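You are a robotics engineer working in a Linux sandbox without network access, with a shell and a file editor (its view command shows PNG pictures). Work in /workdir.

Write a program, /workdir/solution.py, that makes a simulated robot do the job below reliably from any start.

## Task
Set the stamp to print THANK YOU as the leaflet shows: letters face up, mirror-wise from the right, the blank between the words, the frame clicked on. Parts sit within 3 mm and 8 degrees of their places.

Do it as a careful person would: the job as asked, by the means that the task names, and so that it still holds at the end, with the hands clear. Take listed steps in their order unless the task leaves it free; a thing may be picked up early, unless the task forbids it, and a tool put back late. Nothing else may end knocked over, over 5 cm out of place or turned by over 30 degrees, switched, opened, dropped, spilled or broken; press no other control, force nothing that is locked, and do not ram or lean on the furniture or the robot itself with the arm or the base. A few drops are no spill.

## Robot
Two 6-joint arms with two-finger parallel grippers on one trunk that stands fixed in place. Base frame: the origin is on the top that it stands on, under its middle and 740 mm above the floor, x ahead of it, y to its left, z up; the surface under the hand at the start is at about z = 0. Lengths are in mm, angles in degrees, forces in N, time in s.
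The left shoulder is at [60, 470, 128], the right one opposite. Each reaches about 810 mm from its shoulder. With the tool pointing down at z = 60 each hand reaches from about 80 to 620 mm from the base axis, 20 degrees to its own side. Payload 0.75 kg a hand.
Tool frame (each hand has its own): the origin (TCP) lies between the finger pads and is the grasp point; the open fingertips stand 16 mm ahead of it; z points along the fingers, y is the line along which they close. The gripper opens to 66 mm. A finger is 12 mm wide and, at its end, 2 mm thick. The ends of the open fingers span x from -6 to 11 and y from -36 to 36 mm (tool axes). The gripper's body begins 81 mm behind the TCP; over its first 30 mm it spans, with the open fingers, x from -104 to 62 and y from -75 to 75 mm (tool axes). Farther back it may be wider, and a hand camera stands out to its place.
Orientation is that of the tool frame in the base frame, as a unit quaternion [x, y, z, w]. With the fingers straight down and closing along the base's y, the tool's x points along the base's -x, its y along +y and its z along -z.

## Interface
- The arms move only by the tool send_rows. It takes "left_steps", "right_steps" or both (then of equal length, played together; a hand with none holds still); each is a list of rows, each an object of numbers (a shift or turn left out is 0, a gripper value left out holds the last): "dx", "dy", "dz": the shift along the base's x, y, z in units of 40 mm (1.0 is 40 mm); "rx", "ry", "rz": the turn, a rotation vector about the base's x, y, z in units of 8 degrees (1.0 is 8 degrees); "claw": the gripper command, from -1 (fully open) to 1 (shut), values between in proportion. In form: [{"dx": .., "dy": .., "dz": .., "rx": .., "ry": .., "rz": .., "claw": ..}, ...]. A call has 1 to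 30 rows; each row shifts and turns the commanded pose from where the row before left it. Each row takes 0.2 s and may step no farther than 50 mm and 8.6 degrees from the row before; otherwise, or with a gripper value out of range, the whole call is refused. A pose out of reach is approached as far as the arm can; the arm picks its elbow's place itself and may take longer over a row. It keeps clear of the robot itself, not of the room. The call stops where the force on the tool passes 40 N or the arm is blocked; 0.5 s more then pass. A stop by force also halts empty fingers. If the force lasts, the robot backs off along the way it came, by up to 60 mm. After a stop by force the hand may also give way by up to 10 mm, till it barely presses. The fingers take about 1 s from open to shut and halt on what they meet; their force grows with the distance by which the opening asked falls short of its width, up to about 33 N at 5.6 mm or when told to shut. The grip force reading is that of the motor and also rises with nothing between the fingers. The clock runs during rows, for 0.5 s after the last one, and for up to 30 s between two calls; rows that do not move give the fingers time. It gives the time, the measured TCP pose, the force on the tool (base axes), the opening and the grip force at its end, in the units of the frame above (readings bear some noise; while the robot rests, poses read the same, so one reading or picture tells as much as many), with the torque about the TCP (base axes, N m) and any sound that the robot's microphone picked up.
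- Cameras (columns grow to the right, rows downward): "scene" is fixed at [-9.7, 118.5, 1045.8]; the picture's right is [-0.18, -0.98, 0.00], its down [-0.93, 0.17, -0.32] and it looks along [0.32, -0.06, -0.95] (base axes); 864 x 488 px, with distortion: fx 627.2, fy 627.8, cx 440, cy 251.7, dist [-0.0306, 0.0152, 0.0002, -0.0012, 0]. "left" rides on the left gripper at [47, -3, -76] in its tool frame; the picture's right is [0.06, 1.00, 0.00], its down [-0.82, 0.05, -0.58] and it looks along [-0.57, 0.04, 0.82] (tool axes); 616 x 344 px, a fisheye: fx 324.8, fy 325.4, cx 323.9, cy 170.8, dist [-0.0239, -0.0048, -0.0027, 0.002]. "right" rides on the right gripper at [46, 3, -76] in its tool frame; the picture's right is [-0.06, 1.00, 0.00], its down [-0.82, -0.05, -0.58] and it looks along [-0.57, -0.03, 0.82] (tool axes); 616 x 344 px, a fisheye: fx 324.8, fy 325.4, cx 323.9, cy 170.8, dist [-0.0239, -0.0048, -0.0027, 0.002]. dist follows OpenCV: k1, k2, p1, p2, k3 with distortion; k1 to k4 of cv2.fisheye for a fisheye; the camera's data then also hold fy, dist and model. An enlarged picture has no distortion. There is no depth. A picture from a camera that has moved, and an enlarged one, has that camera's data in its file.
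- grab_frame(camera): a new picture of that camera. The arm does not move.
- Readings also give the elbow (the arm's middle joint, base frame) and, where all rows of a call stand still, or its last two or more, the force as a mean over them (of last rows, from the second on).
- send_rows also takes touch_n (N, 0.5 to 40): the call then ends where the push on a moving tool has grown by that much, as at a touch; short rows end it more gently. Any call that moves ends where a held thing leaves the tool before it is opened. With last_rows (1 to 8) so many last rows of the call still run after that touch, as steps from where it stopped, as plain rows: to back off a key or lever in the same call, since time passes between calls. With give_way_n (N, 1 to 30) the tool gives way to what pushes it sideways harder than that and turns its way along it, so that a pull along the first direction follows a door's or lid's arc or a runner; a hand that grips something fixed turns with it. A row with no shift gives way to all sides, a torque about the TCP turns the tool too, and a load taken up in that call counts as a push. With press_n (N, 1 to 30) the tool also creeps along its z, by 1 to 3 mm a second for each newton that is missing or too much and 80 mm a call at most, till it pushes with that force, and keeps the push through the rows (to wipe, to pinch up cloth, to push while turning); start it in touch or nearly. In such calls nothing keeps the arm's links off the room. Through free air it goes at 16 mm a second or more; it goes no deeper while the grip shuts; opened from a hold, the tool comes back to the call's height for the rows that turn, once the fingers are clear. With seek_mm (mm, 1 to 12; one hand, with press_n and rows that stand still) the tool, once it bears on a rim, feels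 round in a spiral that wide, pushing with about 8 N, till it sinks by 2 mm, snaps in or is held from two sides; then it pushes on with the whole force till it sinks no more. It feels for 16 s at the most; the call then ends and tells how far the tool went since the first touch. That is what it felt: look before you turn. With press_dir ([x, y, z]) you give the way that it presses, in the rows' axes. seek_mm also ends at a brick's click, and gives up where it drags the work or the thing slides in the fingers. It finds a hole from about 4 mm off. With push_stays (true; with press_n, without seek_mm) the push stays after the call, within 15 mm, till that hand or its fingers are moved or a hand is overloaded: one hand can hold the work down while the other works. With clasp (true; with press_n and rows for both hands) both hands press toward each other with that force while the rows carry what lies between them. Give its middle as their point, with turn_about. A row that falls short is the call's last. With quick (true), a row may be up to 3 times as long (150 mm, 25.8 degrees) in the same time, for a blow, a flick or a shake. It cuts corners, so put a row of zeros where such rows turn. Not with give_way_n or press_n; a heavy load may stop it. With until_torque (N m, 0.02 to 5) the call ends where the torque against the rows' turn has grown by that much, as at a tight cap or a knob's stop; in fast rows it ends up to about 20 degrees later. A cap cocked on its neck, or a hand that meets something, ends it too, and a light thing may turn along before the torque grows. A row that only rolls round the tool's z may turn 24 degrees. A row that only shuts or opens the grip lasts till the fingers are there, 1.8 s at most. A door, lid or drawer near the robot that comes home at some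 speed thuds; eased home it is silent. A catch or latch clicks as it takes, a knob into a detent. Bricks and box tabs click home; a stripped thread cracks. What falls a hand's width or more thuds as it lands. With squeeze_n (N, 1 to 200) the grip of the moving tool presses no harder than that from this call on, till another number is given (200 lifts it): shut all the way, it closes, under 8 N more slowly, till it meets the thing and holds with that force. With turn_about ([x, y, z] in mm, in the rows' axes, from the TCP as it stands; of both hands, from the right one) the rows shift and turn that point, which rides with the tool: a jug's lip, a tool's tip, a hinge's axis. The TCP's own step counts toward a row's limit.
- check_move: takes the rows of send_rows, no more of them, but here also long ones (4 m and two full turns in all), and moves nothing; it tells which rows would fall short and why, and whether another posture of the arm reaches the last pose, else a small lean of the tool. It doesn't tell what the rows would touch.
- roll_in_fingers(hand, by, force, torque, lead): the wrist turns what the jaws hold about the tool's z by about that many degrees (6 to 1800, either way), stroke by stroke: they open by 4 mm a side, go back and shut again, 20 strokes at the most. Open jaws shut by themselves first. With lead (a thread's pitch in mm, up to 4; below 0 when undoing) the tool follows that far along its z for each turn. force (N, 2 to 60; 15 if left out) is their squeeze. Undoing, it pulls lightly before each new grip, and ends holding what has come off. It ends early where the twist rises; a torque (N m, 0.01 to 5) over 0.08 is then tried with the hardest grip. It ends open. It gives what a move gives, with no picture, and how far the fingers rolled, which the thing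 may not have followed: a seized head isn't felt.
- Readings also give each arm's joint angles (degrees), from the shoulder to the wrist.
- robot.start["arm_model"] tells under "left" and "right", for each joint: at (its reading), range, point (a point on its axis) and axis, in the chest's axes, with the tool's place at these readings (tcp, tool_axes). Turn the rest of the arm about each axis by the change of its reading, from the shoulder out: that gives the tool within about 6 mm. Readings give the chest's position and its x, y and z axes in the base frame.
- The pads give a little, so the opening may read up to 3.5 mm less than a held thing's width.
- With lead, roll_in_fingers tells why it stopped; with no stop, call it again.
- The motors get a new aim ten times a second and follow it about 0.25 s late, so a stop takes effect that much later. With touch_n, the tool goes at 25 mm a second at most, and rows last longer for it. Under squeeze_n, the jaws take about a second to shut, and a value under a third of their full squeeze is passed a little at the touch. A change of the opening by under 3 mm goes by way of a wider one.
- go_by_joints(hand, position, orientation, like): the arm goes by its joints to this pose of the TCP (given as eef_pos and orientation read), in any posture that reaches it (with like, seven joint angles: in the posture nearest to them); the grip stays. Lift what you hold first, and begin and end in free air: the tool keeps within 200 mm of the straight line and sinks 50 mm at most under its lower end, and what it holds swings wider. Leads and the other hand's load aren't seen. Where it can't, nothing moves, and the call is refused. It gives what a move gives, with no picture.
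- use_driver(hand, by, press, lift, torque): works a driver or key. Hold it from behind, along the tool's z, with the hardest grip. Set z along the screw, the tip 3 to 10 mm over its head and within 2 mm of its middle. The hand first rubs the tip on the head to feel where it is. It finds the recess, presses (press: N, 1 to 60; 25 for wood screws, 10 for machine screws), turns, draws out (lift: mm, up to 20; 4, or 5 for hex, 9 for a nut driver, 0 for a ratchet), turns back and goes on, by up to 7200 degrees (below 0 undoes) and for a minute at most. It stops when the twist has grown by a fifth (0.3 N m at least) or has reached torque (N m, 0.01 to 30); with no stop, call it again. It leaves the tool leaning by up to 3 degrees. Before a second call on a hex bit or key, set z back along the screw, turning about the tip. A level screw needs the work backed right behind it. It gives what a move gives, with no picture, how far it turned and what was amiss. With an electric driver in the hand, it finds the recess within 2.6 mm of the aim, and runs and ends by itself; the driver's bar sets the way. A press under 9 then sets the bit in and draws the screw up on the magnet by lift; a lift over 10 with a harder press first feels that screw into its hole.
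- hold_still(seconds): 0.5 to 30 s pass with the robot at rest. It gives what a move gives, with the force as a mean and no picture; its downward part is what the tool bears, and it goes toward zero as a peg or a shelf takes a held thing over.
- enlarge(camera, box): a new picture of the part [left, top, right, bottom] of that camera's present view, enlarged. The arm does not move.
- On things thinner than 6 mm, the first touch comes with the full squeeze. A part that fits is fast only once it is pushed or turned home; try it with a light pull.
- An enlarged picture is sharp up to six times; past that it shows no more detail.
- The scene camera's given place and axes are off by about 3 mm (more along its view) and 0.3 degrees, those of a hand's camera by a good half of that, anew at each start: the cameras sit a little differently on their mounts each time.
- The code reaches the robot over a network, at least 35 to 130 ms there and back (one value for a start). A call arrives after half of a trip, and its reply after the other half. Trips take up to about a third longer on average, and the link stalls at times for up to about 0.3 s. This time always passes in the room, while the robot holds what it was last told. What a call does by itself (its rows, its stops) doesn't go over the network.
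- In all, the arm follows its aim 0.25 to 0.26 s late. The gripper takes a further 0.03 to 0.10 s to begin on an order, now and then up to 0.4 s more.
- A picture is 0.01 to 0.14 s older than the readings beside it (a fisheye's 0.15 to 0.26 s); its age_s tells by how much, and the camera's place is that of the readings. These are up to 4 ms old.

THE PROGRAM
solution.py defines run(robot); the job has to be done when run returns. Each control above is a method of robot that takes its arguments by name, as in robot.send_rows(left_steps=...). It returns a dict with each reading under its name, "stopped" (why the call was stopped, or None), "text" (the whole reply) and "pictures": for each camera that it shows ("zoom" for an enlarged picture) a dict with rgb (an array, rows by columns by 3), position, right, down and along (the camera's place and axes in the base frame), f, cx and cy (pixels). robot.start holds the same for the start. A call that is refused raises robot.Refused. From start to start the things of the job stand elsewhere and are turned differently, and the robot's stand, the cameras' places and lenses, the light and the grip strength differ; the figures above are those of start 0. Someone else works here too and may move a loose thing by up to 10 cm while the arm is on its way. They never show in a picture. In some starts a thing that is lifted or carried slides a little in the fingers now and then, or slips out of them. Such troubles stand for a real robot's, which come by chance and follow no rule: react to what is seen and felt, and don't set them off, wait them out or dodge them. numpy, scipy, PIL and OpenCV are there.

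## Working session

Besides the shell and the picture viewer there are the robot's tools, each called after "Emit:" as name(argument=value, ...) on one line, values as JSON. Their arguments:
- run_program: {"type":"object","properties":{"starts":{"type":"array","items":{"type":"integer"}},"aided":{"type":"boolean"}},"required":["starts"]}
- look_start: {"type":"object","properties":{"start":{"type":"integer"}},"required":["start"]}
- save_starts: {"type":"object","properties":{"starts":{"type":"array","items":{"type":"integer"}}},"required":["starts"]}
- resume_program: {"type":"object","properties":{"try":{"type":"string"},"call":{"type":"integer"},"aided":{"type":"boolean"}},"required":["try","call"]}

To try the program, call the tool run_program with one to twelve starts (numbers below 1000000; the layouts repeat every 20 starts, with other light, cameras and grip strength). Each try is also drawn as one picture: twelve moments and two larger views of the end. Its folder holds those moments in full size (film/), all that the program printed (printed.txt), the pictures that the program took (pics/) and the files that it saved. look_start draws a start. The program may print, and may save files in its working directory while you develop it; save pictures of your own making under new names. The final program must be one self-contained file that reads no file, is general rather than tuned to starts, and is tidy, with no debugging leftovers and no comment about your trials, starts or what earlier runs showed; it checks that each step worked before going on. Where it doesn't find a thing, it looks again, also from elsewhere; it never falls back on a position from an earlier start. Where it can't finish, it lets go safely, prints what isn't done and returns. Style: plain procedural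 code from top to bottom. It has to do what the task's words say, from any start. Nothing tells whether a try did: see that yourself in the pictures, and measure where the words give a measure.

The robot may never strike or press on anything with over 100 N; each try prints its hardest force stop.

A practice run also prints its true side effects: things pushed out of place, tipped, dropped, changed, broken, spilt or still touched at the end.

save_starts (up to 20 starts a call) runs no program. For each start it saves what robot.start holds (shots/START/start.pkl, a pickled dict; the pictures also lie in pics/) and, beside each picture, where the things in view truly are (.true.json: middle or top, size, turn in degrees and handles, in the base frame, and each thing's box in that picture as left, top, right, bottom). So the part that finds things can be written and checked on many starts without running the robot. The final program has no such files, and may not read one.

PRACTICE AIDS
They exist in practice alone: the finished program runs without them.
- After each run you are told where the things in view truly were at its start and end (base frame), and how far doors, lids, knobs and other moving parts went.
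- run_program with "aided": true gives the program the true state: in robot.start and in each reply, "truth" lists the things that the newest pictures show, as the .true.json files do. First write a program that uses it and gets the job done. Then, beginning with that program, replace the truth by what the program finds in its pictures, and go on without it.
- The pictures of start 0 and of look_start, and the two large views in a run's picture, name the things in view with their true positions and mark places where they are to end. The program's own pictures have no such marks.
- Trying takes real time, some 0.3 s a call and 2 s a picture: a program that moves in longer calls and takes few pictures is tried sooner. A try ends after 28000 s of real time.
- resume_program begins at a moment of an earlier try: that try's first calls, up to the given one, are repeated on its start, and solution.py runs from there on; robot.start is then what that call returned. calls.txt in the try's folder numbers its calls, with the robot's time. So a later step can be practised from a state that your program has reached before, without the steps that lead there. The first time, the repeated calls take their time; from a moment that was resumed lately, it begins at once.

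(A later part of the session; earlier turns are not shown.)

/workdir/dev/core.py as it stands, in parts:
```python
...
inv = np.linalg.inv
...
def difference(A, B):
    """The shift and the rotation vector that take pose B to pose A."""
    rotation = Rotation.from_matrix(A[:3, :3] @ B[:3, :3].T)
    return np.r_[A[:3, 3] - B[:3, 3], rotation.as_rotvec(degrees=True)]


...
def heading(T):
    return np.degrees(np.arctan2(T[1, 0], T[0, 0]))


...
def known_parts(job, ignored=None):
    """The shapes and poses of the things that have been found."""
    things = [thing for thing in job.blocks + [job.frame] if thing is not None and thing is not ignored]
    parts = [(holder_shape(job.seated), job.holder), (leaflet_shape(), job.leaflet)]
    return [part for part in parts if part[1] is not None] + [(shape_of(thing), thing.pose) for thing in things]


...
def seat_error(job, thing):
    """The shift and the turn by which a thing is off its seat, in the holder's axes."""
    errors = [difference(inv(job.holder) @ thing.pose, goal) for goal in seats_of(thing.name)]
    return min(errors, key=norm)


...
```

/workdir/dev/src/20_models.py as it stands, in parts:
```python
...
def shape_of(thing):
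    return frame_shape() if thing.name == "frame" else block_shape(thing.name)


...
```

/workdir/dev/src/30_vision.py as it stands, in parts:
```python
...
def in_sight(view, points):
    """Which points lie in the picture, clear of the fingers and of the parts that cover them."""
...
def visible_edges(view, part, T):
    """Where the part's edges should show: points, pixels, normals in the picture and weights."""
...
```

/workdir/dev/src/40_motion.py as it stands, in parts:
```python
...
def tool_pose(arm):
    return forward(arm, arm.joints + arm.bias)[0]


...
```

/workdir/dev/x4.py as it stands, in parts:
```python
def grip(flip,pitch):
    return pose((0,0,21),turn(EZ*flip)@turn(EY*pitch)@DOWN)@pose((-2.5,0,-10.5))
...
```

```bash
cd /workdir; cat dev/src/50_survey.py
```

```text
# ---------------------------------------------------------------- finding the things

LEAFLET_AREA = (400, -300), (700, 300)
BLOCK_COUNT = len(WORD) + len(SPARES)


def headings(place, rest, yaws):
    return [pose(place) @ spin(yaw * EZ) @ rest for yaw in yaws]


def turned(T, yaws):
    return [moved(T, np.r_[0, 0, 0, yaw * EZ]) for yaw in yaws]


def middle_of(T):
    return apply(T, BLOCK_MIDDLE)


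def resting_poses(place):
    """The ways in which a block can rest on a place, leaving out those that look alike."""
    return [T for tilt, stop in ((0 * EX, 180), (90 * EY, 360), (101 * EX, 360))
            for T in headings(place, lying_on(0, spin(tilt) @ pose(-BLOCK_MIDDLE)), range(0, stop, 15))]


def any_poses(middle):
    """Poses of a block, turned every way about its middle."""
    tilts = [(0, 0), (180, 0)] + list(product(range(26, 180, 32), range(0, 180, 45))) + [(90, 0)]
    return [T for tilt, roll in tilts
            for T in headings(middle, spin(tilt * EY) @ spin(roll * EZ) @ pose(-BLOCK_MIDDLE), range(0, 360, 20))]


def stands_out(view, part, T):
    """From -1 to 1: how well the colours at the border of a large part's top suit that part."""
    if part.border is None:
        return 0
    inside, outside, tone = apply(T, part.border[0]), apply(T, part.border[1]), part.border[2]
    levels = np.log(sample(view.image, project(view, [inside, outside])) + 10) @ tone
    return np.mean(np.tanh((levels[0] - levels[1]) / .15) * in_sight(view, inside))


def search(view, part, rest, detail, places, yaws=range(0, 360, 5)):
    """The best fit of a large part that rests near any of the places."""
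    def best(hits, count):
        return [T for _, T in sorted(hits, key=lambda hit: -hit[0] - .2 * stands_out(view, part, hit[1]))[:count]]

    hits = [hit for place in places for hit in slide_search(view, part, headings(place, rest, yaws), 65, detail)[:4]]
    for count, spacing, zoom in ((50, 1.5, 1), (16, .7, 2)):
        hits = [hit for T in best(hits, count) for hit in
                slide_search(view, part, turned(T, spacing * np.arange(-2, 3)), 8 / zoom / detail, zoom * detail)[:1]]
    fits = [fit(view, part, T, RESTING, 1.2 / detail) for T in best(hits, 8)]
    return max(fits, key=lambda found: merit(found) + .5 * stands_out(view, part, found.pose),
               default=Record(pose=rest, score=0, share=0))


def refine(view, part, T, reach, slack=FREE, yaws=(0,)):
    """Fit a large part near a pose, from several heights and once more from the best fit."""
    guesses = [raised(guess, height) for guess in turned(T, yaws) for height in (-reach / 2, 0, reach / 2)]
    found = locate(view, part, guesses, reach, slack, 5, 1, min(1.6, 12 / reach))
    rolled = [found.pose @ spin(roll * EX) for roll in (-2.5, 0, 2.5)]
    return max([found] + [fit(view, part, start, slack) for start in rolled], key=merit)


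def is_wooden(view, T):
    red, green, blue = sample(view.image, project(view, apply(T, corners((-4, -4, 5), (4, 4, 22))))[None])[0].mean(0)
    return red > 1.05 * green and red > 1.12 * blue


def gap_in_view(view, A, B):
    """How far apart two blocks seem in a picture, in mm."""
    return norm(project(view, middle_of(A)) - project(view, middle_of(B))) / pixels_per_mm(view, middle_of(A))


def identify(view, starts, slack):
    """Fit a block from some guesses and read its letter."""
    readings = []
    for found in sorted((fit(view, block_shape(None), T, slack, 2) for T in starts), key=merit)[-3:]:
        name, T, clarity = read_letter(view, found.pose)
        plain = None
        if clarity < .3 or name == "blank":
            plain = fit(view, block_shape("blank"), found.pose, slack)
            found = max(found, plain, key=merit)
        else:
            found = fit(view, block_shape(name), T, slack)
        name, T, clarity = read_letter(view, found.pose)
        if name == "blank" and found is not plain:
            clarity *= .3
        score = merit(found) + .08 * clarity * (name != "blank") + .04 * T[2, 2]
        readings.append(Record(pose=T, name=name, clarity=clarity, score=score, share=found.share, checked=False))
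    return max(readings, key=lambda block: block.score)


def find_blocks(view, guesses, reach, slack):
    """The blocks near these groups of guessed poses."""
    hits = [hit for group in guesses for hit in slide_search(view, block_shape(None), group, reach, 1.1, 2)]
    heaps, blocks = [], []
    for score, T in sorted((hit for hit in hits if hit[0] > .2), key=lambda hit: -hit[0])[:800]:
        heap = next((heap for heap in heaps if gap_in_view(view, heap[0], T) < 10), None)
        if heap is not None:
            heap.append(T)
        elif score > .26 and is_wooden(view, T) and in_sight(view, apply(T, BLOCK_CORNERS)).mean() > .25:
            heaps.append([T])
    for heap in heaps:
        if all(gap_in_view(view, block.pose, heap[0]) > 14 for block in blocks if block.score > .75):
            standing = [T for T in heap[5:] if T[2, 2] > .9]
            blocks.append(identify(view, heap[:5] + standing[:2], slack))
    return distinct(view, [block for block in blocks if block.score > .7 and is_wooden(view, block.pose)])


def distinct(view, blocks):
    kept = []
    for block in sorted(blocks, key=lambda block: -block.score * (1 + block.share)):
        if all(gap_in_view(view, other.pose, block.pose) > 12 for other in kept):
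            kept.append(block)
    return kept


def hide_behind_parts(job, view):
    """Leave out of a block's fit what the larger things and the seated letters cover."""
    view.covers = [(part, T) for part, T in known_parts(job) if all(T is not block.pose for block in job.blocks)]


def blocks_in(job, view, thorough):
    """All loose blocks in a picture; a thorough search also takes in those that lie on the holder or the frame."""
    hide_behind_parts(job, view)
    places = np.array([place + surface(job, place) * EZ for place in grid(60)])
    pixels, edge = project(view, places), 35 * np.array([[pixels_per_mm(view, place)] for place in places])
    shown = ((pixels > -edge) & (pixels < view.masked.shape[::-1] + edge)).all(1) & (edge[:, 0] < 300)
    blocks = find_blocks(view, [resting_poses(place) for place in places[shown]], 33, RESTING)
    for T in (job.holder, job.frame and job.frame.pose) if thorough else ():
        if T is not None:
            tops = apply(T, [(x, 0, 12) for x in (-80, -27, 27, 80)])
            blocks += find_blocks(view, [any_poses(top) for top in tops[in_sight(view, tops + 20 * EZ)]], 30, LOOSE)
    return unseated(job, view, blocks)


def unseated(job, view, blocks):
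    return [block for block in blocks
            if all(gap_in_view(view, job.holder @ seat(index), block.pose) > 9 for index in job.seated)]


def nearer_way_round(T, other):
    return min(T, T @ spin(180 * EZ), key=lambda way: norm(difference(way, other)[3:]))


def note_block(job, block):
    """Enter a block in the list, in place of what was known of it."""
    for old in list(job.blocks):
        near = norm(middle_of(old.pose) - middle_of(block.pose)) < 13
        if near and old.clarity > block.clarity and angle(old.pose[:3, 2], block.pose[:3, 2]) < 25:
            block.name, block.clarity, block.pose = old.name, old.clarity, nearer_way_round(block.pose, old.pose)
        if near or (old.name == block.name and block.clarity > .8):
            job.blocks = [other for other in job.blocks if other is not old]
    job.blocks.append(block)


def scene_view(job, low, high):
    """An enlarged part of the scene camera's picture."""
    size = np.array(job.scene.masked.shape[::-1])
    box = [int(value) for value in (*np.clip(low, 0, size - 40), *np.clip(high, 40, size))]
    view = make_view(job.robot.enlarge(camera="scene", box=box)["pictures"]["zoom"])
    view.camera = job.levelling @ view.camera
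    return view


def scene_closeup(job, part, T):
    pixels = project(job.scene, apply(T, part.edges[:, :3]))
    return scene_view(job, pixels.min(0) - 20, pixels.max(0) + 20)


def scene_tiles(job):
    """Enlarged pictures that cover the work area."""
    places = grid(30)
    places = places[in_sight(job.scene, places)]
    pixels, scale = project(job.scene, places), pixels_per_mm(job.scene, places.mean(0))
    size = np.array(job.scene.masked.shape[::-1]) * max(scale / 2.1, 1 / 6)
    overlap = 40 * scale
    low, high = pixels.min(0) - overlap / 2, pixels.max(0) + overlap / 2
    counts = np.maximum(np.ceil((high - low - overlap) / (size - overlap)), 1).astype(int)
    for corner in product(*map(np.linspace, low, high - size, counts)):
        if (abs(pixels - corner - size / 2) < size / 2 - overlap / 2).all(1).any():
            yield scene_view(job, corner, corner + size)


def level_scene(job):
    """Find the board, and correct the scene camera's pose so that the board lies flat on the table."""
    whole = scene_view(job, (0, 0), job.scene.masked.shape[::-1])
    found = search(whole, board_shape(), pose(BOARD_HEIGHT * EZ), .15, grid(110), range(0, 180, 4))
    found = fit(scene_closeup(job, board_shape(), found.pose), board_shape(), found.pose, (8, 8, 8, .3, .3, 1), 6)
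    job.board = pose((*found.pose[:2, 3], BOARD_HEIGHT), turn(heading(found.pose) * EZ))
    if found.score > .5:
        job.levelling = job.board @ inv(found.pose)


def find_leaflet(job, view):
    found = search(view, leaflet_shape(), spin(60 * EX), .15, grid(110, LEAFLET_AREA), range(-130, -49, 4))
    if merit(found) > .45 and stands_out(view, leaflet_shape(), found.pose) > .15:
        job.leaflet = found.pose


def find_large(view, part, height, places, closeup):
    """The pose of the holder or the frame, or None."""
    rough = search(view, part, pose(height * EZ), .3, places)
    view = closeup(part, rough.pose)
    found = refine(view, part, rough.pose, 12, yaws=(-2, 0, 2))
    return found.pose if merit(found) > .68 and (not part.border or stands_out(view, part, found.pose) > .2) else None


def find_holder_and_frame(job, view, places, closeup):
    if job.holder is None:
        job.holder = find_large(view, holder_shape(job.seated), HOLDER_HEIGHT + 7, places, closeup)
    for height in (BOARD_HEIGHT + BATTEN_HEIGHT + FRAME_THICKNESS, 50):
        if job.frame is None:
            T = find_large(view, frame_shape(), height, places, closeup)
            job.frame = None if T is None else Record(name="frame", pose=T)


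def survey(job, thorough):
    """Find the things with the scene camera; the arms are out of its way."""
    whole = scene_view(job, (0, 0), job.scene.masked.shape[::-1])
    find_leaflet(job, whole)
    job.holder = None
    if not any(arm.load is job.frame for arm in job.arms if arm.load):
        job.frame = None
    find_holder_and_frame(job, whole, grid(110), lambda part, T: scene_closeup(job, part, T))
    if job.holder is not None or not job.seated:
        blocks = [block for view in scene_tiles(job) for block in blocks_in(job, view, thorough)]
        for block in distinct(job.scene, blocks)[::-1]:
            note_block(job, block)
    places = grid(150)
    spots = places[:, None] + grid(30, ((-75, -75), (75, 75)))
    hide_behind_parts(job, whole)
    brightness = sample(whole.image, project(whole, spots)).mean(2)
    open_to_view = in_sight(whole, spots.reshape(-1, 3)).reshape(brightness.shape)
    open_to_view &= brightness > .55 * np.median(brightness)
    promise = 400 * open_to_view.mean(1) if job.last_seen is None else norm(places - job.last_seen, axis=1)
    job.unsearched = list(places[np.argsort(promise)])
```

```bash
cd /workdir; cat dev/src/70_job.py
```

```text
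# ---------------------------------------------------------------- looking with the hands

def look_from(job, point, distance, margin, arms=None, **wishes):
    """Take a hand camera to where it sees a point; gives the arm and the picture."""
    plan = plan_look(job, point, distance, arms or job.arms, **wishes)
    if plan is None:
        return None, None
    travel(job, plan.arm, plan.poses[0], opening=FULL_OPENING, rest=1)
    return plan.arm, hand_view(job, plan.arm, [point], margin)


def calibrate_arm(job, arm):
    """Learn the bias of an arm's joints from its view of the holder or the frame."""
    landmarks = [(holder_shape(job.seated), job.holder), (frame_shape(), job.frame and job.frame.pose)]
    for part, T in landmarks:
        view = None if T is None else look_from(job, T[:3, 3], 170, 200, [arm])[1]
        if view:
            found = locate(view, part, turned(T, range(-10, 11, 2)), 70, tries=6, peaks=2, detail=.4)
            found = refine(view, part, found.pose, 8)
            if merit(found) > .6:
                learn_bias(arm, found.pose, T, (3, 3, 3, 1, 1, 1))
                return


def search_further(job):
    """Look with a hand camera at the next part of the table, for all that is still missing."""
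    if not job.unsearched:
        job.searches += 1
        raise Mishap("something is missing")
    place = job.unsearched.pop(0)
    arm, view = look_from(job, place, 200, 200)
    if view:
        if job.leaflet is None:
            find_leaflet(job, view)
        nearby = place + grid(110, ((-110, -110), (110, 110)))
        find_holder_and_frame(job, view, nearby, lambda part, T: view)
        if job.holder is not None or not job.seated:
            for block in blocks_in(job, view, job.last_seen is not None):
                note_block(job, block)


def update_holder(job, view, reach, slack=FREE):
    """Fit the holder near its known pose. Its pockets repeat, so a wide search also tries it shifted along them."""
    part = holder_shape(job.seated)
    found = refine(view, part, job.holder, reach, slack, (-3, 0, 3) if reach > 5 else (0,))
    if reach > 5:
        shifted = [found.pose @ pose(PITCH * count * EX) for count in range(-5, 6) if count]
        rival = locate(view, part, shifted, 2, slack, 2)
        found = rival if rival.score > found.score + .03 else found
    if found.score < .5:
        raise Mishap("the holder has moved")
    job.holder = found.pose


def level_by(job, arm, T, expected, points):
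    """Learn the arm's bias from a thing seen at T, if it rests on level ground; gives its corrected pose."""
    ups = [EZ] if points is FRAME_CORNERS else [turn(tilt)[2] for tilt in RESTING_TILTS]
    up = T[:3, :3] @ min(ups, key=lambda way: angle(way, T[2, :3]))
    level = moved(T, np.r_[0, 0, 0, np.degrees(np.cross(up, EZ))])
    lowest, ground = apply(level, points)[:, 2].min(), surface(job, T[:3, 3])
    if points is FRAME_CORNERS and lowest > ground + BATTEN_HEIGHT / 2:
        ground += BATTEN_HEIGHT
    if angle(up, EZ) > 4 or abs(lowest - ground) > 7:
        return T
    shift = (expected - T)[:3, 3] * [1, 1, 0]
    doubt = 3 if norm(shift) < 9 else 100
    return learn_bias(arm, T, pose(shift) @ lying_on(ground, level, points), (doubt, doubt, 1.5, .5, .5, 5))


def examine_block(job, arm, view, block):
    """Replace what is known of a block by what a close view shows there; gives the new entry, or None."""
    middle = middle_of(block.pose)
    if norm(np.maximum(abs(apply(inv(job.holder), middle)[:2]) - (104, 20), 0)) < 8:
        update_holder(job, view, 8)
    hide_behind_parts(job, view)
    place = np.r_[middle[:2], surface(job, middle)]
    guesses = [[block.pose], resting_poses(place)] if middle[2] < place[2] + 22 else [[block.pose]]
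    found = unseated(job, view, find_blocks(view, guesses, 25, FREE))
    if not found or found[0].score < .78:
        found = distinct(view, found + unseated(job, view, find_blocks(view, [any_poses(middle)], 25, LOOSE)))
    if not found:
        job.blocks = [other for other in job.blocks if other is not block]
        job.last_seen = place
        return None
    new = min(found, key=lambda other: norm(middle_of(other.pose) - middle) - 20 * (other.name == block.name))
    if new.name in SYMMETRIC:
        new.pose = nearer_way_round(new.pose, block.pose)
    new.pose, new.checked = level_by(job, arm, new.pose, block.pose, BLOCK_CORNERS), True
    if new.clarity > .6:
        new.clarity = 1.
    note_block(job, new)
    job.blocks = [other for other in job.blocks if other is not block]
    return new


def examine_frame(job, arm, view):
    found = refine(view, frame_shape(), job.frame.pose, 20, yaws=(-4, 0, 4))
    if found.score < .65:
        raise Mishap("the frame has moved")
    job.frame = Record(name="frame", pose=level_by(job, arm, found.pose, job.frame.pose, FRAME_CORNERS))
    return job.frame


def seats_of(name):
    goal = FRAME_SEAT if name == "frame" else seat(WORD.index(name))
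    return [goal, goal @ spin(180 * EZ)] if name in SYMMETRIC else [goal]


def seat_error(job, thing):
    """The shift and the turn by which a thing is off its seat, in the holder's axes."""
    errors = [difference(inv(job.holder) @ thing.pose, goal) for goal in seats_of(thing.name)]
    return min(errors, key=norm)


def is_seated(job, thing):
    error = seat_error(job, thing)
    return norm(error[:2]) < 2.5 and error[2] < 3 and norm(error[3:]) < 8


def settle_account(job, block):
    """Count a block as seated if it is; else it stays among the loose ones."""
    if block.name in WORD and is_seated(job, block):
        job.seated = tuple(sorted({*job.seated, WORD.index(block.name)}))
        job.blocks = [other for other in job.blocks if other is not block]
        job.last_seen = None
        return True
    return False


def check_letters(job):
    """Look along the whole row; a letter that is not plainly in its pocket is dealt with anew."""
    for indices in ((0, 1, 2, 3), (4, 5, 6, 7, 8)):
        middle = np.mean([middle_of(job.holder @ seat(index)) for index in indices], axis=0)
        arm, view = look_from(job, middle, 100, 65, along=job.holder[:3, 0])
        if view is None:
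            continue
        update_holder(job, view, 8)
        for index in indices:
            view.covers = [(holder_shape(tuple(set(job.seated) - {index})), job.holder)]
            found = fit(view, block_shape(WORD[index]), job.holder @ seat(index), (2, 2, 1, 2, 2, 2))
            block = Record(name=WORD[index], pose=found.pose, clarity=1., checked=True)
            if found.score < .5 or not is_seated(job, block):
                job.seated = tuple(other for other in job.seated if other != index)
                job.blocks.append(block)
    job.row_checked = len(job.seated) == len(WORD)


# ---------------------------------------------------------------- handling the parts

def grasp(job, arm, thing, grip):
    """Close the fingers on a thing that has just been looked at; tells whether they hold it."""
    goal = thing.pose @ grip.pose
    glide(job, arm, goal @ pose(-22 * EZ), opening=grip.opening, rest=1)
    glide(job, arm, goal, stride=8, rest=1, free=False)
    held = inv(tool_pose(arm)) @ thing.pose
    send(job, arm, [], opening=0, rest=4)
    if abs(arm.opening - grip.width) > 3:
        let_go(job, arm, grip.opening)
        return False
    held[1, 3] -= apply(held, corners_of(thing).mean(0))[1]
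    arm.load, arm.held, arm.grip = thing, held, grip
    job.blocks = [other for other in job.blocks if other is not thing]
    return True


def let_go(job, arm, opening):
    """Open the fingers and draw them back; what they held is entered where it was left."""
    thing, arm.load = arm.load, None
    if thing:
        thing.pose = tool_pose(arm) @ arm.held
        job.blocks += [thing] * (thing is not job.frame)
    send(job, arm, [], opening=opening, rest=2)
    glide(job, arm, tool_pose(arm) @ pose(-38 * EZ), rest=2, free=False)


def find_load(job, arm, view):
    """See how the load sits in the fingers."""
    tool, part = tool_pose(arm), shape_of(arm.load)
    found = locate(view, part, [tool @ arm.held], 3)
    if found.score < .75:
        pivot = tool @ pose((3, 0, 8))
        slid = [pivot @ pose(depth * EZ) @ spin(tilt * EY) @ inv(pivot) @ tool @ arm.held
                for depth, tilt in product((-3, 0, 3, 6), (-20, -10, -4, 0, 4, 10, 20))]
        found = max(found, locate(view, part, slid, 6, tries=6), key=lambda fitted: fitted.score)
    if found.score < .5 or abs(arm.opening - arm.grip.width) > 3:
        raise Mishap("the load has shifted")
    arm.load.pose, arm.held = found.pose, inv(tool) @ found.pose


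def compare_with_seat(job, arm, goal, reach):
    """See the load and the holder in one picture; gives the load's error from its seat."""
    thing = arm.load
    around = corners((-30, 0, 12), (30, 0, 12)) * (2.5 if reach > 5 else 1, 1, 1)
    view = hand_view(job, arm, np.vstack([apply(tool_pose(arm) @ arm.held, corners_of(thing)),
                                          apply(job.holder @ goal, around)]), 20)
    view.covers = [(holder_shape(job.seated), job.holder)] * (reach < 5)
    find_load(job, arm, view)
    view.covers = [(shape_of(thing), thing.pose)]
    update_holder(job, view, reach, (10, 10, 10, .3, .3, 5) if thing is job.frame else FREE)
    return seat_error(job, thing)


def insert(job, arm, goal):
    """Lower the load onto its seat and let go; tells whether it went down."""
    thing = arm.load
    first_touch = LETTER_HEIGHT - POCKET_DEPTH if thing is job.frame else POCKET_DEPTH

    def above(height):
        return job.holder @ pose(height * EZ) @ goal

    travel(job, arm, above(first_touch + 27) @ inv(arm.held), rest=2)
    compare_with_seat(job, arm, goal, 9)
    for _ in range(4):
        glide(job, arm, above(first_touch + 6.5) @ inv(arm.held), stride=8, rest=2)
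        error = compare_with_seat(job, arm, goal, 4)
        if norm(error[:2]) > .8 and error[2] > first_touch + 3.5:
            steer(job, arm, [above(first_touch + 3)], rest=2)
            error = compare_with_seat(job, arm, goal, 4)
        if norm(error[:2]) < 2.5 and error[2] > first_touch - 6:
            steer(job, arm, [above(height) for height in np.arange(first_touch + 1.4, 1.5, -3.1)], rest=2, free=False)
            error = compare_with_seat(job, arm, goal, 4)
        if norm(error[:2]) < 2.5 and error[2] < 6.5:
            let_go(job, arm, arm.grip.opening)
            return True
        glide(job, arm, raised(tool_pose(arm), max(10, first_touch + 20 - error[2])), free=False)
    return False


def set_down(job, arm, rest):
    """Leave the load at rest in a free place."""
    thing = arm.load
    travel(job, arm, raised(release_pose(thing, rest, arm.held)[0], 20), rest=2)
    find_load(job, arm, hand_view(job, arm, apply(tool_pose(arm) @ arm.held, corners_of(thing)), 20))
    glide(job, arm, raised(release_pose(thing, rest, arm.held)[0], -1.5), stride=6, rest=2, free=False)
    let_go(job, arm, arm.grip.opening)
    thing.pose = rest


def set_aside(job, arm):
    """Get rid of the load in the easiest free place, in whichever way it will rest there."""
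    thing, options = arm.load, []
    for rest in free_poses(job, thing, RESTING_TILTS[:1] if thing is job.frame else RESTING_TILTS[:5]):
        tool, tip = release_pose(thing, rest, arm.held)
        options.append((tip + 40 * (rest[2, 2] < .9), arm, arm.grip.opening, (tool,), rest))
    plan = cheapest(obstacles(job, thing), options)
    if plan is None:
        raise Mishap("there is no free place")
    set_down(job, arm, plan.detail)


def move_on(job, thing):
    """Take a thing one step toward its seat: there, or to a place from which that is easier."""
    seats = seats_of(thing.name) if thing.name else []
    plan = plan_move(job, thing, seats)
    if plan is None:
        job.searches += 1
        raise Mishap(f"there is no way to grip the {thing.name or 'block'}")
    arm, grip = plan.arm, plan.detail.grip
    travel(job, arm, thing.pose @ grip.pose @ LOOK_BACK, opening=min(grip.opening + 14, FULL_OPENING), rest=1)
    view = hand_view(job, arm, apply(thing.pose, corners_of(thing)), 32)
    seen = examine_frame(job, arm, view) if thing is job.frame else examine_block(job, arm, view, thing)
    if seen is None:
        raise Mishap("a block has moved")
    change = difference(seen.pose, thing.pose)
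    if settle_account(job, seen) or seen.name != thing.name or norm(change[:3]) > 12 or norm(change[3:]) > 14:
        return
    if clearance(obstacles(job, seen), seen.pose @ grip.pose, grip.opening) < .2 or not grasp(job, arm, seen, grip):
        return
    if plan.detail.seat is None:
        set_down(job, arm, plan.detail.rest)
    elif insert(job, arm, plan.detail.seat):
        confirm_seat(job, arm, seen)
    else:
        set_aside(job, arm)


def confirm_seat(job, arm, thing):
    """After letting go, see where the thing has come to rest."""
    expected = nearer_way_round(job.holder @ seats_of(thing.name)[0], thing.pose)
    view = hand_view(job, arm, apply(expected, corners_of(thing)), 35)
    view.covers = [(shape_of(thing), expected)]
    update_holder(job, view, 4, (10, 10, 10, .3, .3, 5))
    view.covers = [(holder_shape(job.seated), job.holder)]
    expected = nearer_way_round(job.holder @ seats_of(thing.name)[0], thing.pose)
    found = locate(view, shape_of(thing), [raised(expected, height) for height in (0, 5, 10)], 2, (3, 3, 3, 3, 3, 3))
    thing.pose = found.pose
    if found.score > .55:
        settle_account(job, thing)


def advance_letter(job, name):
    """Take the next step toward seating a letter: find it, make sure of it, or move it."""
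    named = [block for block in job.blocks if block.name == name]
    unchecked = sorted((block for block in job.blocks if not block.checked), key=lambda block: block.clarity)
    unreadable = [block for block in job.blocks if block.checked and block.name is None]
    spares_found = SPARES <= {block.name for block in job.blocks if block.clarity > .8}
    if named:
        block = max(named, key=lambda other: other.clarity)
        if block.clarity > .8 or block.checked or block.pose[2, 2] > .9:
            return move_on(job, block)
        return inspect(job, block)
    if unchecked and unchecked[0].clarity < .8:
        return inspect(job, unchecked[0])
    if unreadable and spares_found:
        return move_on(job, unreadable[0])
    if unchecked and not job.unsearched:
        return inspect(job, unchecked[0])
    return search_further(job)


def inspect(job, block):
    """Look at a block's letter from close by."""
    block.checked = True
    arm, view = look_from(job, middle_of(block.pose), 75, 45, facing=block.pose[:3, 2])
    seen = view and examine_block(job, arm, view, block)
    if seen:
        settle_account(job, seen)


def press_frame(job):
    """Press on both rails of the frame, in the middle and then toward its ends, till it clicks."""
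    for x, force in ((0, 10), (0, 20), (55, 14), (-55, 14)):
        top = job.holder @ FRAME_SEAT @ pose((x, 0, 0))
        options = [(abs(pitch) + 10 * (arm is not job.busy) + .05 * norm(difference(T, tool_pose(arm))[3:]), arm, 26,
                    (raised(T, 6),), T) for arm, yaw, pitch in product(job.arms, (0, 180), (0, -12, 12, -22, 22))
                   for T in [top @ pose(axes=turn(yaw * EZ) @ turn(pitch * EY) @ DOWN) @ pose((-3, 0, -16))]]
        plan = cheapest(obstacles(job, job.frame), options)
        if plan and not job.clicked:
            arm = plan.arm
            travel(job, arm, raised(plan.detail, 30), opening=26, rest=1)
            glide(job, arm, raised(plan.detail, 3), stride=8, rest=1, free=False)
            send(job, arm, [], rest=8, press_n=force, press_dir=[0, 0, -1])
            arm.command = forward(arm, arm.joints)[0]
            glide(job, arm, raised(tool_pose(arm), 70), free=False)
            park(job, arm)
            go_home(job, arm)


def advance_frame(job):
    error = seat_error(job, job.frame)
    if norm(error[:2]) < 4 and error[2] < 9 and norm(error[3:]) < 7 and not job.pressed:
        job.pressed = True
        press_frame(job)
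    else:
        job.pressed = False
        move_on(job, job.frame)


def recover(job):
    """After a mishap: rise, get out of the way, look at everything again and put down what is still held."""
    arm = job.busy
    if arm:
        if arm.load and arm.opening < arm.grip.width - 5:
            job.last_seen, arm.load = tool_pose(arm)[:3, 3] * [1, 1, 0], None
        glide(job, arm, at_carrying_height(raised(tool_pose(arm), 5)), free=False)
        park(job, arm)
    survey(job, thorough=job.last_seen is not None)
    for arm in job.arms:
        if arm.load:
            set_aside(job, arm)
    job.upset = job.row_checked = False


def next_step(job):
    missing = [name for index, name in enumerate(WORD) if index not in job.seated]
    if job.upset:
        recover(job)
    elif job.holder is None or job.frame is None:
        search_further(job)
    elif missing:
        advance_letter(job, missing[0])
    elif not job.row_checked:
        check_letters(job)
    else:
        advance_frame(job)


def start_job(robot):
    job = Record(robot=robot, arms=[make_arm(robot.start, hand) for hand in ("left", "right")], busy=None,
                 scene=make_view(robot.start["pictures"]["scene"]), levelling=np.eye(4),
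                 board=None, leaflet=None, holder=None, frame=None, blocks=[], seated=(),
                 unsearched=[], last_seen=None, searches=0,
                 upset=False, row_checked=False, pressed=False, clicked=False)
    for arm in job.arms:
        go_home(job, arm)
        calibrate_mount(job, arm)
    level_scene(job)
    survey(job, thorough=False)
    for arm in job.arms:
        calibrate_arm(job, arm)
    return job


def run(robot):
    job = start_job(robot)
    for _ in range(120):
        if job.clicked or job.searches > 3:
            break
        try:
            next_step(job)
        except Mishap as mishap:
            print("Looking again:", mishap)
            job.upset = True
    if job.busy:
        park(job, job.busy)
    missing = [name for index, name in enumerate(WORD) if index not in job.seated]
    if job.clicked and not missing:
        print("The stamp is set to THANK YOU and the frame is clicked on.")
    else:
        print("Not done:", ", ".join(missing + ["the frame"] * (not job.clicked)))
```

```bash
cd /workdir; cat dev/build.py dev/devlib.py dev/lib.py dev/sheet.py
```

```text
import sys,glob
tail=sys.argv[1:]
src=''.join(open(f).read() for f in sorted(glob.glob('/workdir/dev/src/[0-9]*.py')))
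open('/workdir/dev/core.py','w').write(src)
if tail!=['none']:
    open('/workdir/solution.py','w').write(src+''.join(open('/workdir/dev/'+t).read() for t in tail))


# ================= DEV ONLY
import pickle, traceback, time
np.set_printoptions(precision=1, suppress=True, linewidth=200)
class Recorder:
    def __init__(s, robot): s.robot=robot; s.start=robot.start; s.Refused=robot.Refused; s.log=[]
    def __getattr__(s, name):
        def call(**kw):
            r=getattr(s.robot,name)(**kw)
            k={a:b for a,b in r.items() if a!='pictures'}
            k['pictures']={c:{a:(b if a!='rgb' else cv2.imencode('.png',b)[1]) for a,b in p.items()} for c,p in (r.get('pictures') or {}).items()}
            s.log.append((name,kw,k)); return r
        return call
def overlay(name, view, items):
    im=view.image.astype(np.uint8).copy()
    im[cv2.morphologyEx(view.masked,cv2.MORPH_GRADIENT,np.ones((2,2),np.uint8))>0]=(255,255,0)
    for part,T in items:
        P,px,n,w=visible_edges(view,part,T)
        for u in px[in_sight(view,P)]: cv2.circle(im,(int(u[0]*16),int(u[1]*16)),14,(0,255,0),-1,cv2.LINE_AA,4)
    cv2.imwrite(name+'.jpg',im[:,:,::-1])
def truth_pose(t):
    n=t['name']; T=pose(t['centre'],turn(EZ*t['yaw']))
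    if 'holder' in n: return T@pose((0,8,9.5))
    if 'frame' in n: return T@pose((0,0,3))
    T[2,3]=t['foot_top_z'][0]; return T
import sys; sys.path.insert(0,'/workdir/dev')
from core import *
import pickle,json,glob,time
exec(open('/workdir/dev/devlib.py').read().split('class Recorder')[0]); exec('def overlay'+open('/workdir/dev/devlib.py').read().split('def overlay')[1].split('def grip')[0])
def undist_scene(p):
    K=np.array([[p['f'],0,p['cx']],[0,p['fy'],p['cy']],[0,0,1]]); K2=K.copy(); K2[1,1]=p['f']
    q=dict(p); q['rgb']=cv2.undistort(p['rgb'],K,np.array(p['dist']),None,K2); return q
def truths(s):
    T={}
    for f in sorted(glob.glob(f'/workdir/shots/{s%20}/pics/*.true.json')):
        d=json.load(open(f)); d=d if isinstance(d,list) else d.get('things',d)
        for t in d: T[t['name']]=t
    return T
def pic(p):
    p=dict(p); p['rgb']=cv2.imdecode(p['rgb'],1); return p
def wrap(a,m=360): return (a+m/2)%m-m/2
class Fake:
    """scene camera from the tiles of run 005"""
    def __init__(s,n):
        s.start=pickle.load(open(f'/workdir/shots/{n}/start.pkl','rb')); s.truth,am,log=pickle.load(open(f'/workdir/runs/005_start{n}/log.pkl','rb'))
        s.full=undist_scene([e[3] for e in log if e[0]=='pic' and e[2]=='full'][0]); s.tiles=[e[3] for e in log if e[0]=='pic' and e[2]=='tile']; s.n=0
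    def enlarge(s,camera,box):
        s.n+=1; p=s.full; w=max(box[2]-box[0],(box[3]-box[1])*16/9); k=864/w; c=np.array([box[0]+box[2],box[1]+box[3]])/2
        q=dict(p,f=p['f']*k,cx=431.5+(p['cx']-c[0])*k,cy=242.5+(p['cy']-c[1])*k); im=np.zeros((486,864,3),np.uint8)
        for t in [p]+s.tiles:
            z=q['f']/t['f']; src=t['rgb'] if z>.8 else cv2.GaussianBlur(t['rgb'],(0,0),.4/z)
            M=np.float32([[z,0,q['cx']-z*t['cx']],[0,z,q['cy']-z*t['cy']]]); m=np.zeros(src.shape[:2],np.uint8); m[2:-2,2:-2]=1
            m=cv2.warpAffine(m,M,(864,486),flags=0)>0; im[m]=cv2.warpAffine(src,M,(864,486),flags=cv2.INTER_CUBIC)[m]
        q['rgb']=im; return dict(pictures=dict(zoom=q))
import sys,cv2,numpy as np
out,cols,size=sys.argv[1],int(sys.argv[2]),int(sys.argv[3])
ims=[]
for f in sys.argv[4:]:
    im=cv2.imread(f); im=cv2.resize(im,(size,int(size*im.shape[0]/im.shape[1])),interpolation=cv2.INTER_AREA)
    cv2.putText(im,f.split('/')[-1][:-4],(4,14),0,.5,(255,255,0),1); ims.append(im)
h=max(i.shape[0] for i in ims); ims=[np.pad(i,((0,h-i.shape[0]),(0,0),(0,0))) for i in ims]
while len(ims)%cols: ims.append(ims[0]*0)
cv2.imwrite('/workdir/v/'+out+'.png',np.vstack([np.hstack(ims[i:i+cols]) for i in range(0,len(ims),cols)]))
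```

```bash
cd /workdir; cat > dev/trace.py <<'EOF'


# ================= DEV ONLY
import pickle, traceback, time, copy
np.set_printoptions(precision=1, suppress=True, linewidth=200)
DEV = Record(calls=0, t=0, depth=0, view=None, views=0, truth={}, log=[], cpu0=time.process_time(), states=[], job=None)
def say(*a):
    with open('log.txt','a') as f: print(f"[{DEV.calls:3d} {DEV.t:6.1f}s cpu{time.process_time()-DEV.cpu0:5.0f}]"+'  '*DEV.depth, *a, file=f)
class Recorder:
    def __init__(s, robot): s.robot=robot; s.start=robot.start; s.Refused=robot.Refused
    def __getattr__(s, name):
        def call(**kw):
            r=getattr(s.robot,name)(**kw)
            DEV.calls+=1; DEV.t=r.get('time_s',DEV.t)
            for t in r.get('truth') or []: DEV.truth[t['name']]=t
            k={a:b for a,b in r.items() if a!='pictures'}
            k['pictures']={c:{a:(b if a!='rgb' else cv2.imencode('.png',b)[1]) for a,b in p.items()} for c,p in (r.get('pictures') or {}).items() if c=='zoom'}
            DEV.log.append((name,kw,k))
            if r.get('stopped'): say('STOPPED',r['stopped'])
            for l in r.get('text','').split('\n'):
                if 'heard' in l: say('HEARD',l)
            return r
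        return call
def overlay(name, view, items):
    im=view.image.astype(np.uint8).copy()
    im[cv2.morphologyEx(view.masked,cv2.MORPH_GRADIENT,np.ones((2,2),np.uint8))>0]=(255,255,0)
    covers,view.covers=view.covers,[]
    for part,T in items:
        P,px,n,w=visible_edges(view,part,T)
        for u in px[in_sight(view,P)]: cv2.circle(im,(int(u[0]*16),int(u[1]*16)),14,(0,255,0),-1,cv2.LINE_AA,4)
    view.covers=covers
    cv2.imwrite(f'o{DEV.calls:03d}_{name}.jpg',im[:,:,::-1])
def P(T):
    if T is None: return 'None'
    return f"{T[:3,3]} h{heading(T):.1f} z{np.round(T[:3,2],2).tolist()}"
def B(b):
    if b is None: return 'None'
    return f"{b.name} {P(b.pose)} cl{getattr(b,'clarity',0):.2f} sc{getattr(b,'score',0):.2f}"
def all_parts(job):
    return known_parts(job)+[(shape_of(a.load),a.load.pose) for a in job.arms if a.load and a.load is not job.frame]
def wrap(name, before=None, after=None):
    f=globals()[name]
    def g(*a,**k):
        if before: say(name, before(*a,**k))
        DEV.depth+=1
        try: r=f(*a,**k)
        finally: DEV.depth-=1
        if after:
            m=after(r,*a,**k)
            if m is not None: say('=',name, m)
        return r
    globals()[name]=g
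def setview(r,*a,**k): DEV.view=r
wrap('hand_view',after=setview)
def ov(name):
    overlay(name,DEV.view,all_parts(DEV.job)); return ''
def a_survey(r,job,*a,**k):
    DEV.job=job
    say('holder',P(job.holder)); say('frame',B(job.frame)); say('leaflet',P(job.leaflet)); say('board',P(job.board))
    for b in job.blocks: say('  ',B(b))
    return ''
wrap('survey',lambda *a,**k:'',a_survey)
wrap('calibrate_arm',lambda job,arm:arm.hand,lambda r,job,arm:f"bias {arm.bias} mount {arm.mount[:3,3]}"+ov('calib'))
wrap('search_further',lambda job:job.unsearched[:1],lambda r,job:ov('search'))
wrap('inspect',lambda job,b:B(b))
wrap('move_on',lambda job,b:B(b))
wrap('plan_move',None,lambda r,*a:'None' if r is None else f"{r.arm.hand} cost {r.cost:.0f} seat {r.detail.seat is not None} grip {P(r.detail.grip.pose)} tool {P(r.poses[0])} -> {P(r.poses[1])}")
wrap('examine_block',None,lambda r,job,arm,*a:B(r)+f" bias {arm.bias}"+ov('exam'))
wrap('examine_frame',None,lambda r,job,arm,*a:B(r)+f" bias {arm.bias}"+ov('examf'))
wrap('grasp',None,lambda r,job,arm,*a:f"{r} open {arm.opening} tool {P(tool_pose(arm))}")
wrap('insert',lambda *a:'',lambda r,*a:r)
wrap('set_down',lambda job,arm,rest:P(rest),lambda r,*a:ov('setdown'))
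wrap('set_aside',lambda *a:'')
wrap('compare_with_seat',None,lambda r,job,arm,goal,reach:f"err {r} held {difference(arm.held,inv(arm.grip.pose))} holder {P(job.holder)} sc {DEV.sc[-3:]}"+ov('cmp'))
DEV.sc=[]
def a_sc(r,*a,**k): DEV.sc=DEV.sc[-5:]+[round(float(r.score),2)]
wrap('refine',None,a_sc); wrap('locate',None,a_sc)
wrap('confirm_seat',None,lambda r,job,arm,t:f"{seat_error(job,t)} seated {job.seated} sc {DEV.sc[-3:]}"+ov('conf'))
wrap('check_letters',lambda *a:'',lambda r,job:f"{job.seated}"+ov('row'))
wrap('press_frame',lambda *a:'',lambda r,job:job.clicked)
wrap('recover',lambda *a:'')
def b_step(job):
    DEV.job=job
    s=copy.copy(job); s.robot=None; s.scene=None
    DEV.states.append((DEV.calls,pickle.dumps(s)))
    return '-'*20
_next=next_step
def next_step(job):
    b_step(job)
    try: _next(job)
    except Mishap as m:
        say('MISHAP',m)
        try: ov('mishap')
        except Exception: pass
        raise
    if DEV.t>LIMIT: raise SystemError('time limit')
LIMIT=1500
_run=run
def run(robot):
    try: _run(Recorder(robot))
    except Exception:
        say(traceback.format_exc()); print(traceback.format_exc()[-700:])
    finally:
        print('time',DEV.t,'calls',DEV.calls,'cpu',round(time.process_time()-DEV.cpu0))
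        st={a:b for a,b in robot.start.items()}
        pickle.dump((st,DEV.log,DEV.states),open('log.pkl','wb'))
EOF
python dev/build.py trace.py && python -c "import solution" && df -h /workdir | tail -1; cat runs/009_start1/printed.txt | tail -5
```

```text
/dev/vda        252G  2.4G   79G   3% /
press 25 [ 0.9  5.2 -3.   1.5 -1.   0.2] [ -3.8 -11.2  26.3] None []
[  1.2  -1.9 -23.   -0.8   1.   -0.3]
 Fi sc 0.45 0.32 hold [-0.3  1.1 -0.6 -0.1 -0.4  0.4] in seat [-7.7 -1.9 -4.7 -0.3 -2.4 -0.6] F [-0.3  0.2 -3.4]
side [[0.739, -0.024, 0.673, 386.73], [0.673, -0.005, -0.739, 121.153], [0.022, 1.0, 0.012, 257.94], [0.0, 0.0, 0.0, 1.0]]
side [[0.034, 0.739, 0.673, 385.726], [0.012, 0.673, -0.739, 120.708], [-0.999, 0.033, 0.014, 257.464], [0.0, 0.0, 0.0, 1.0]]
```

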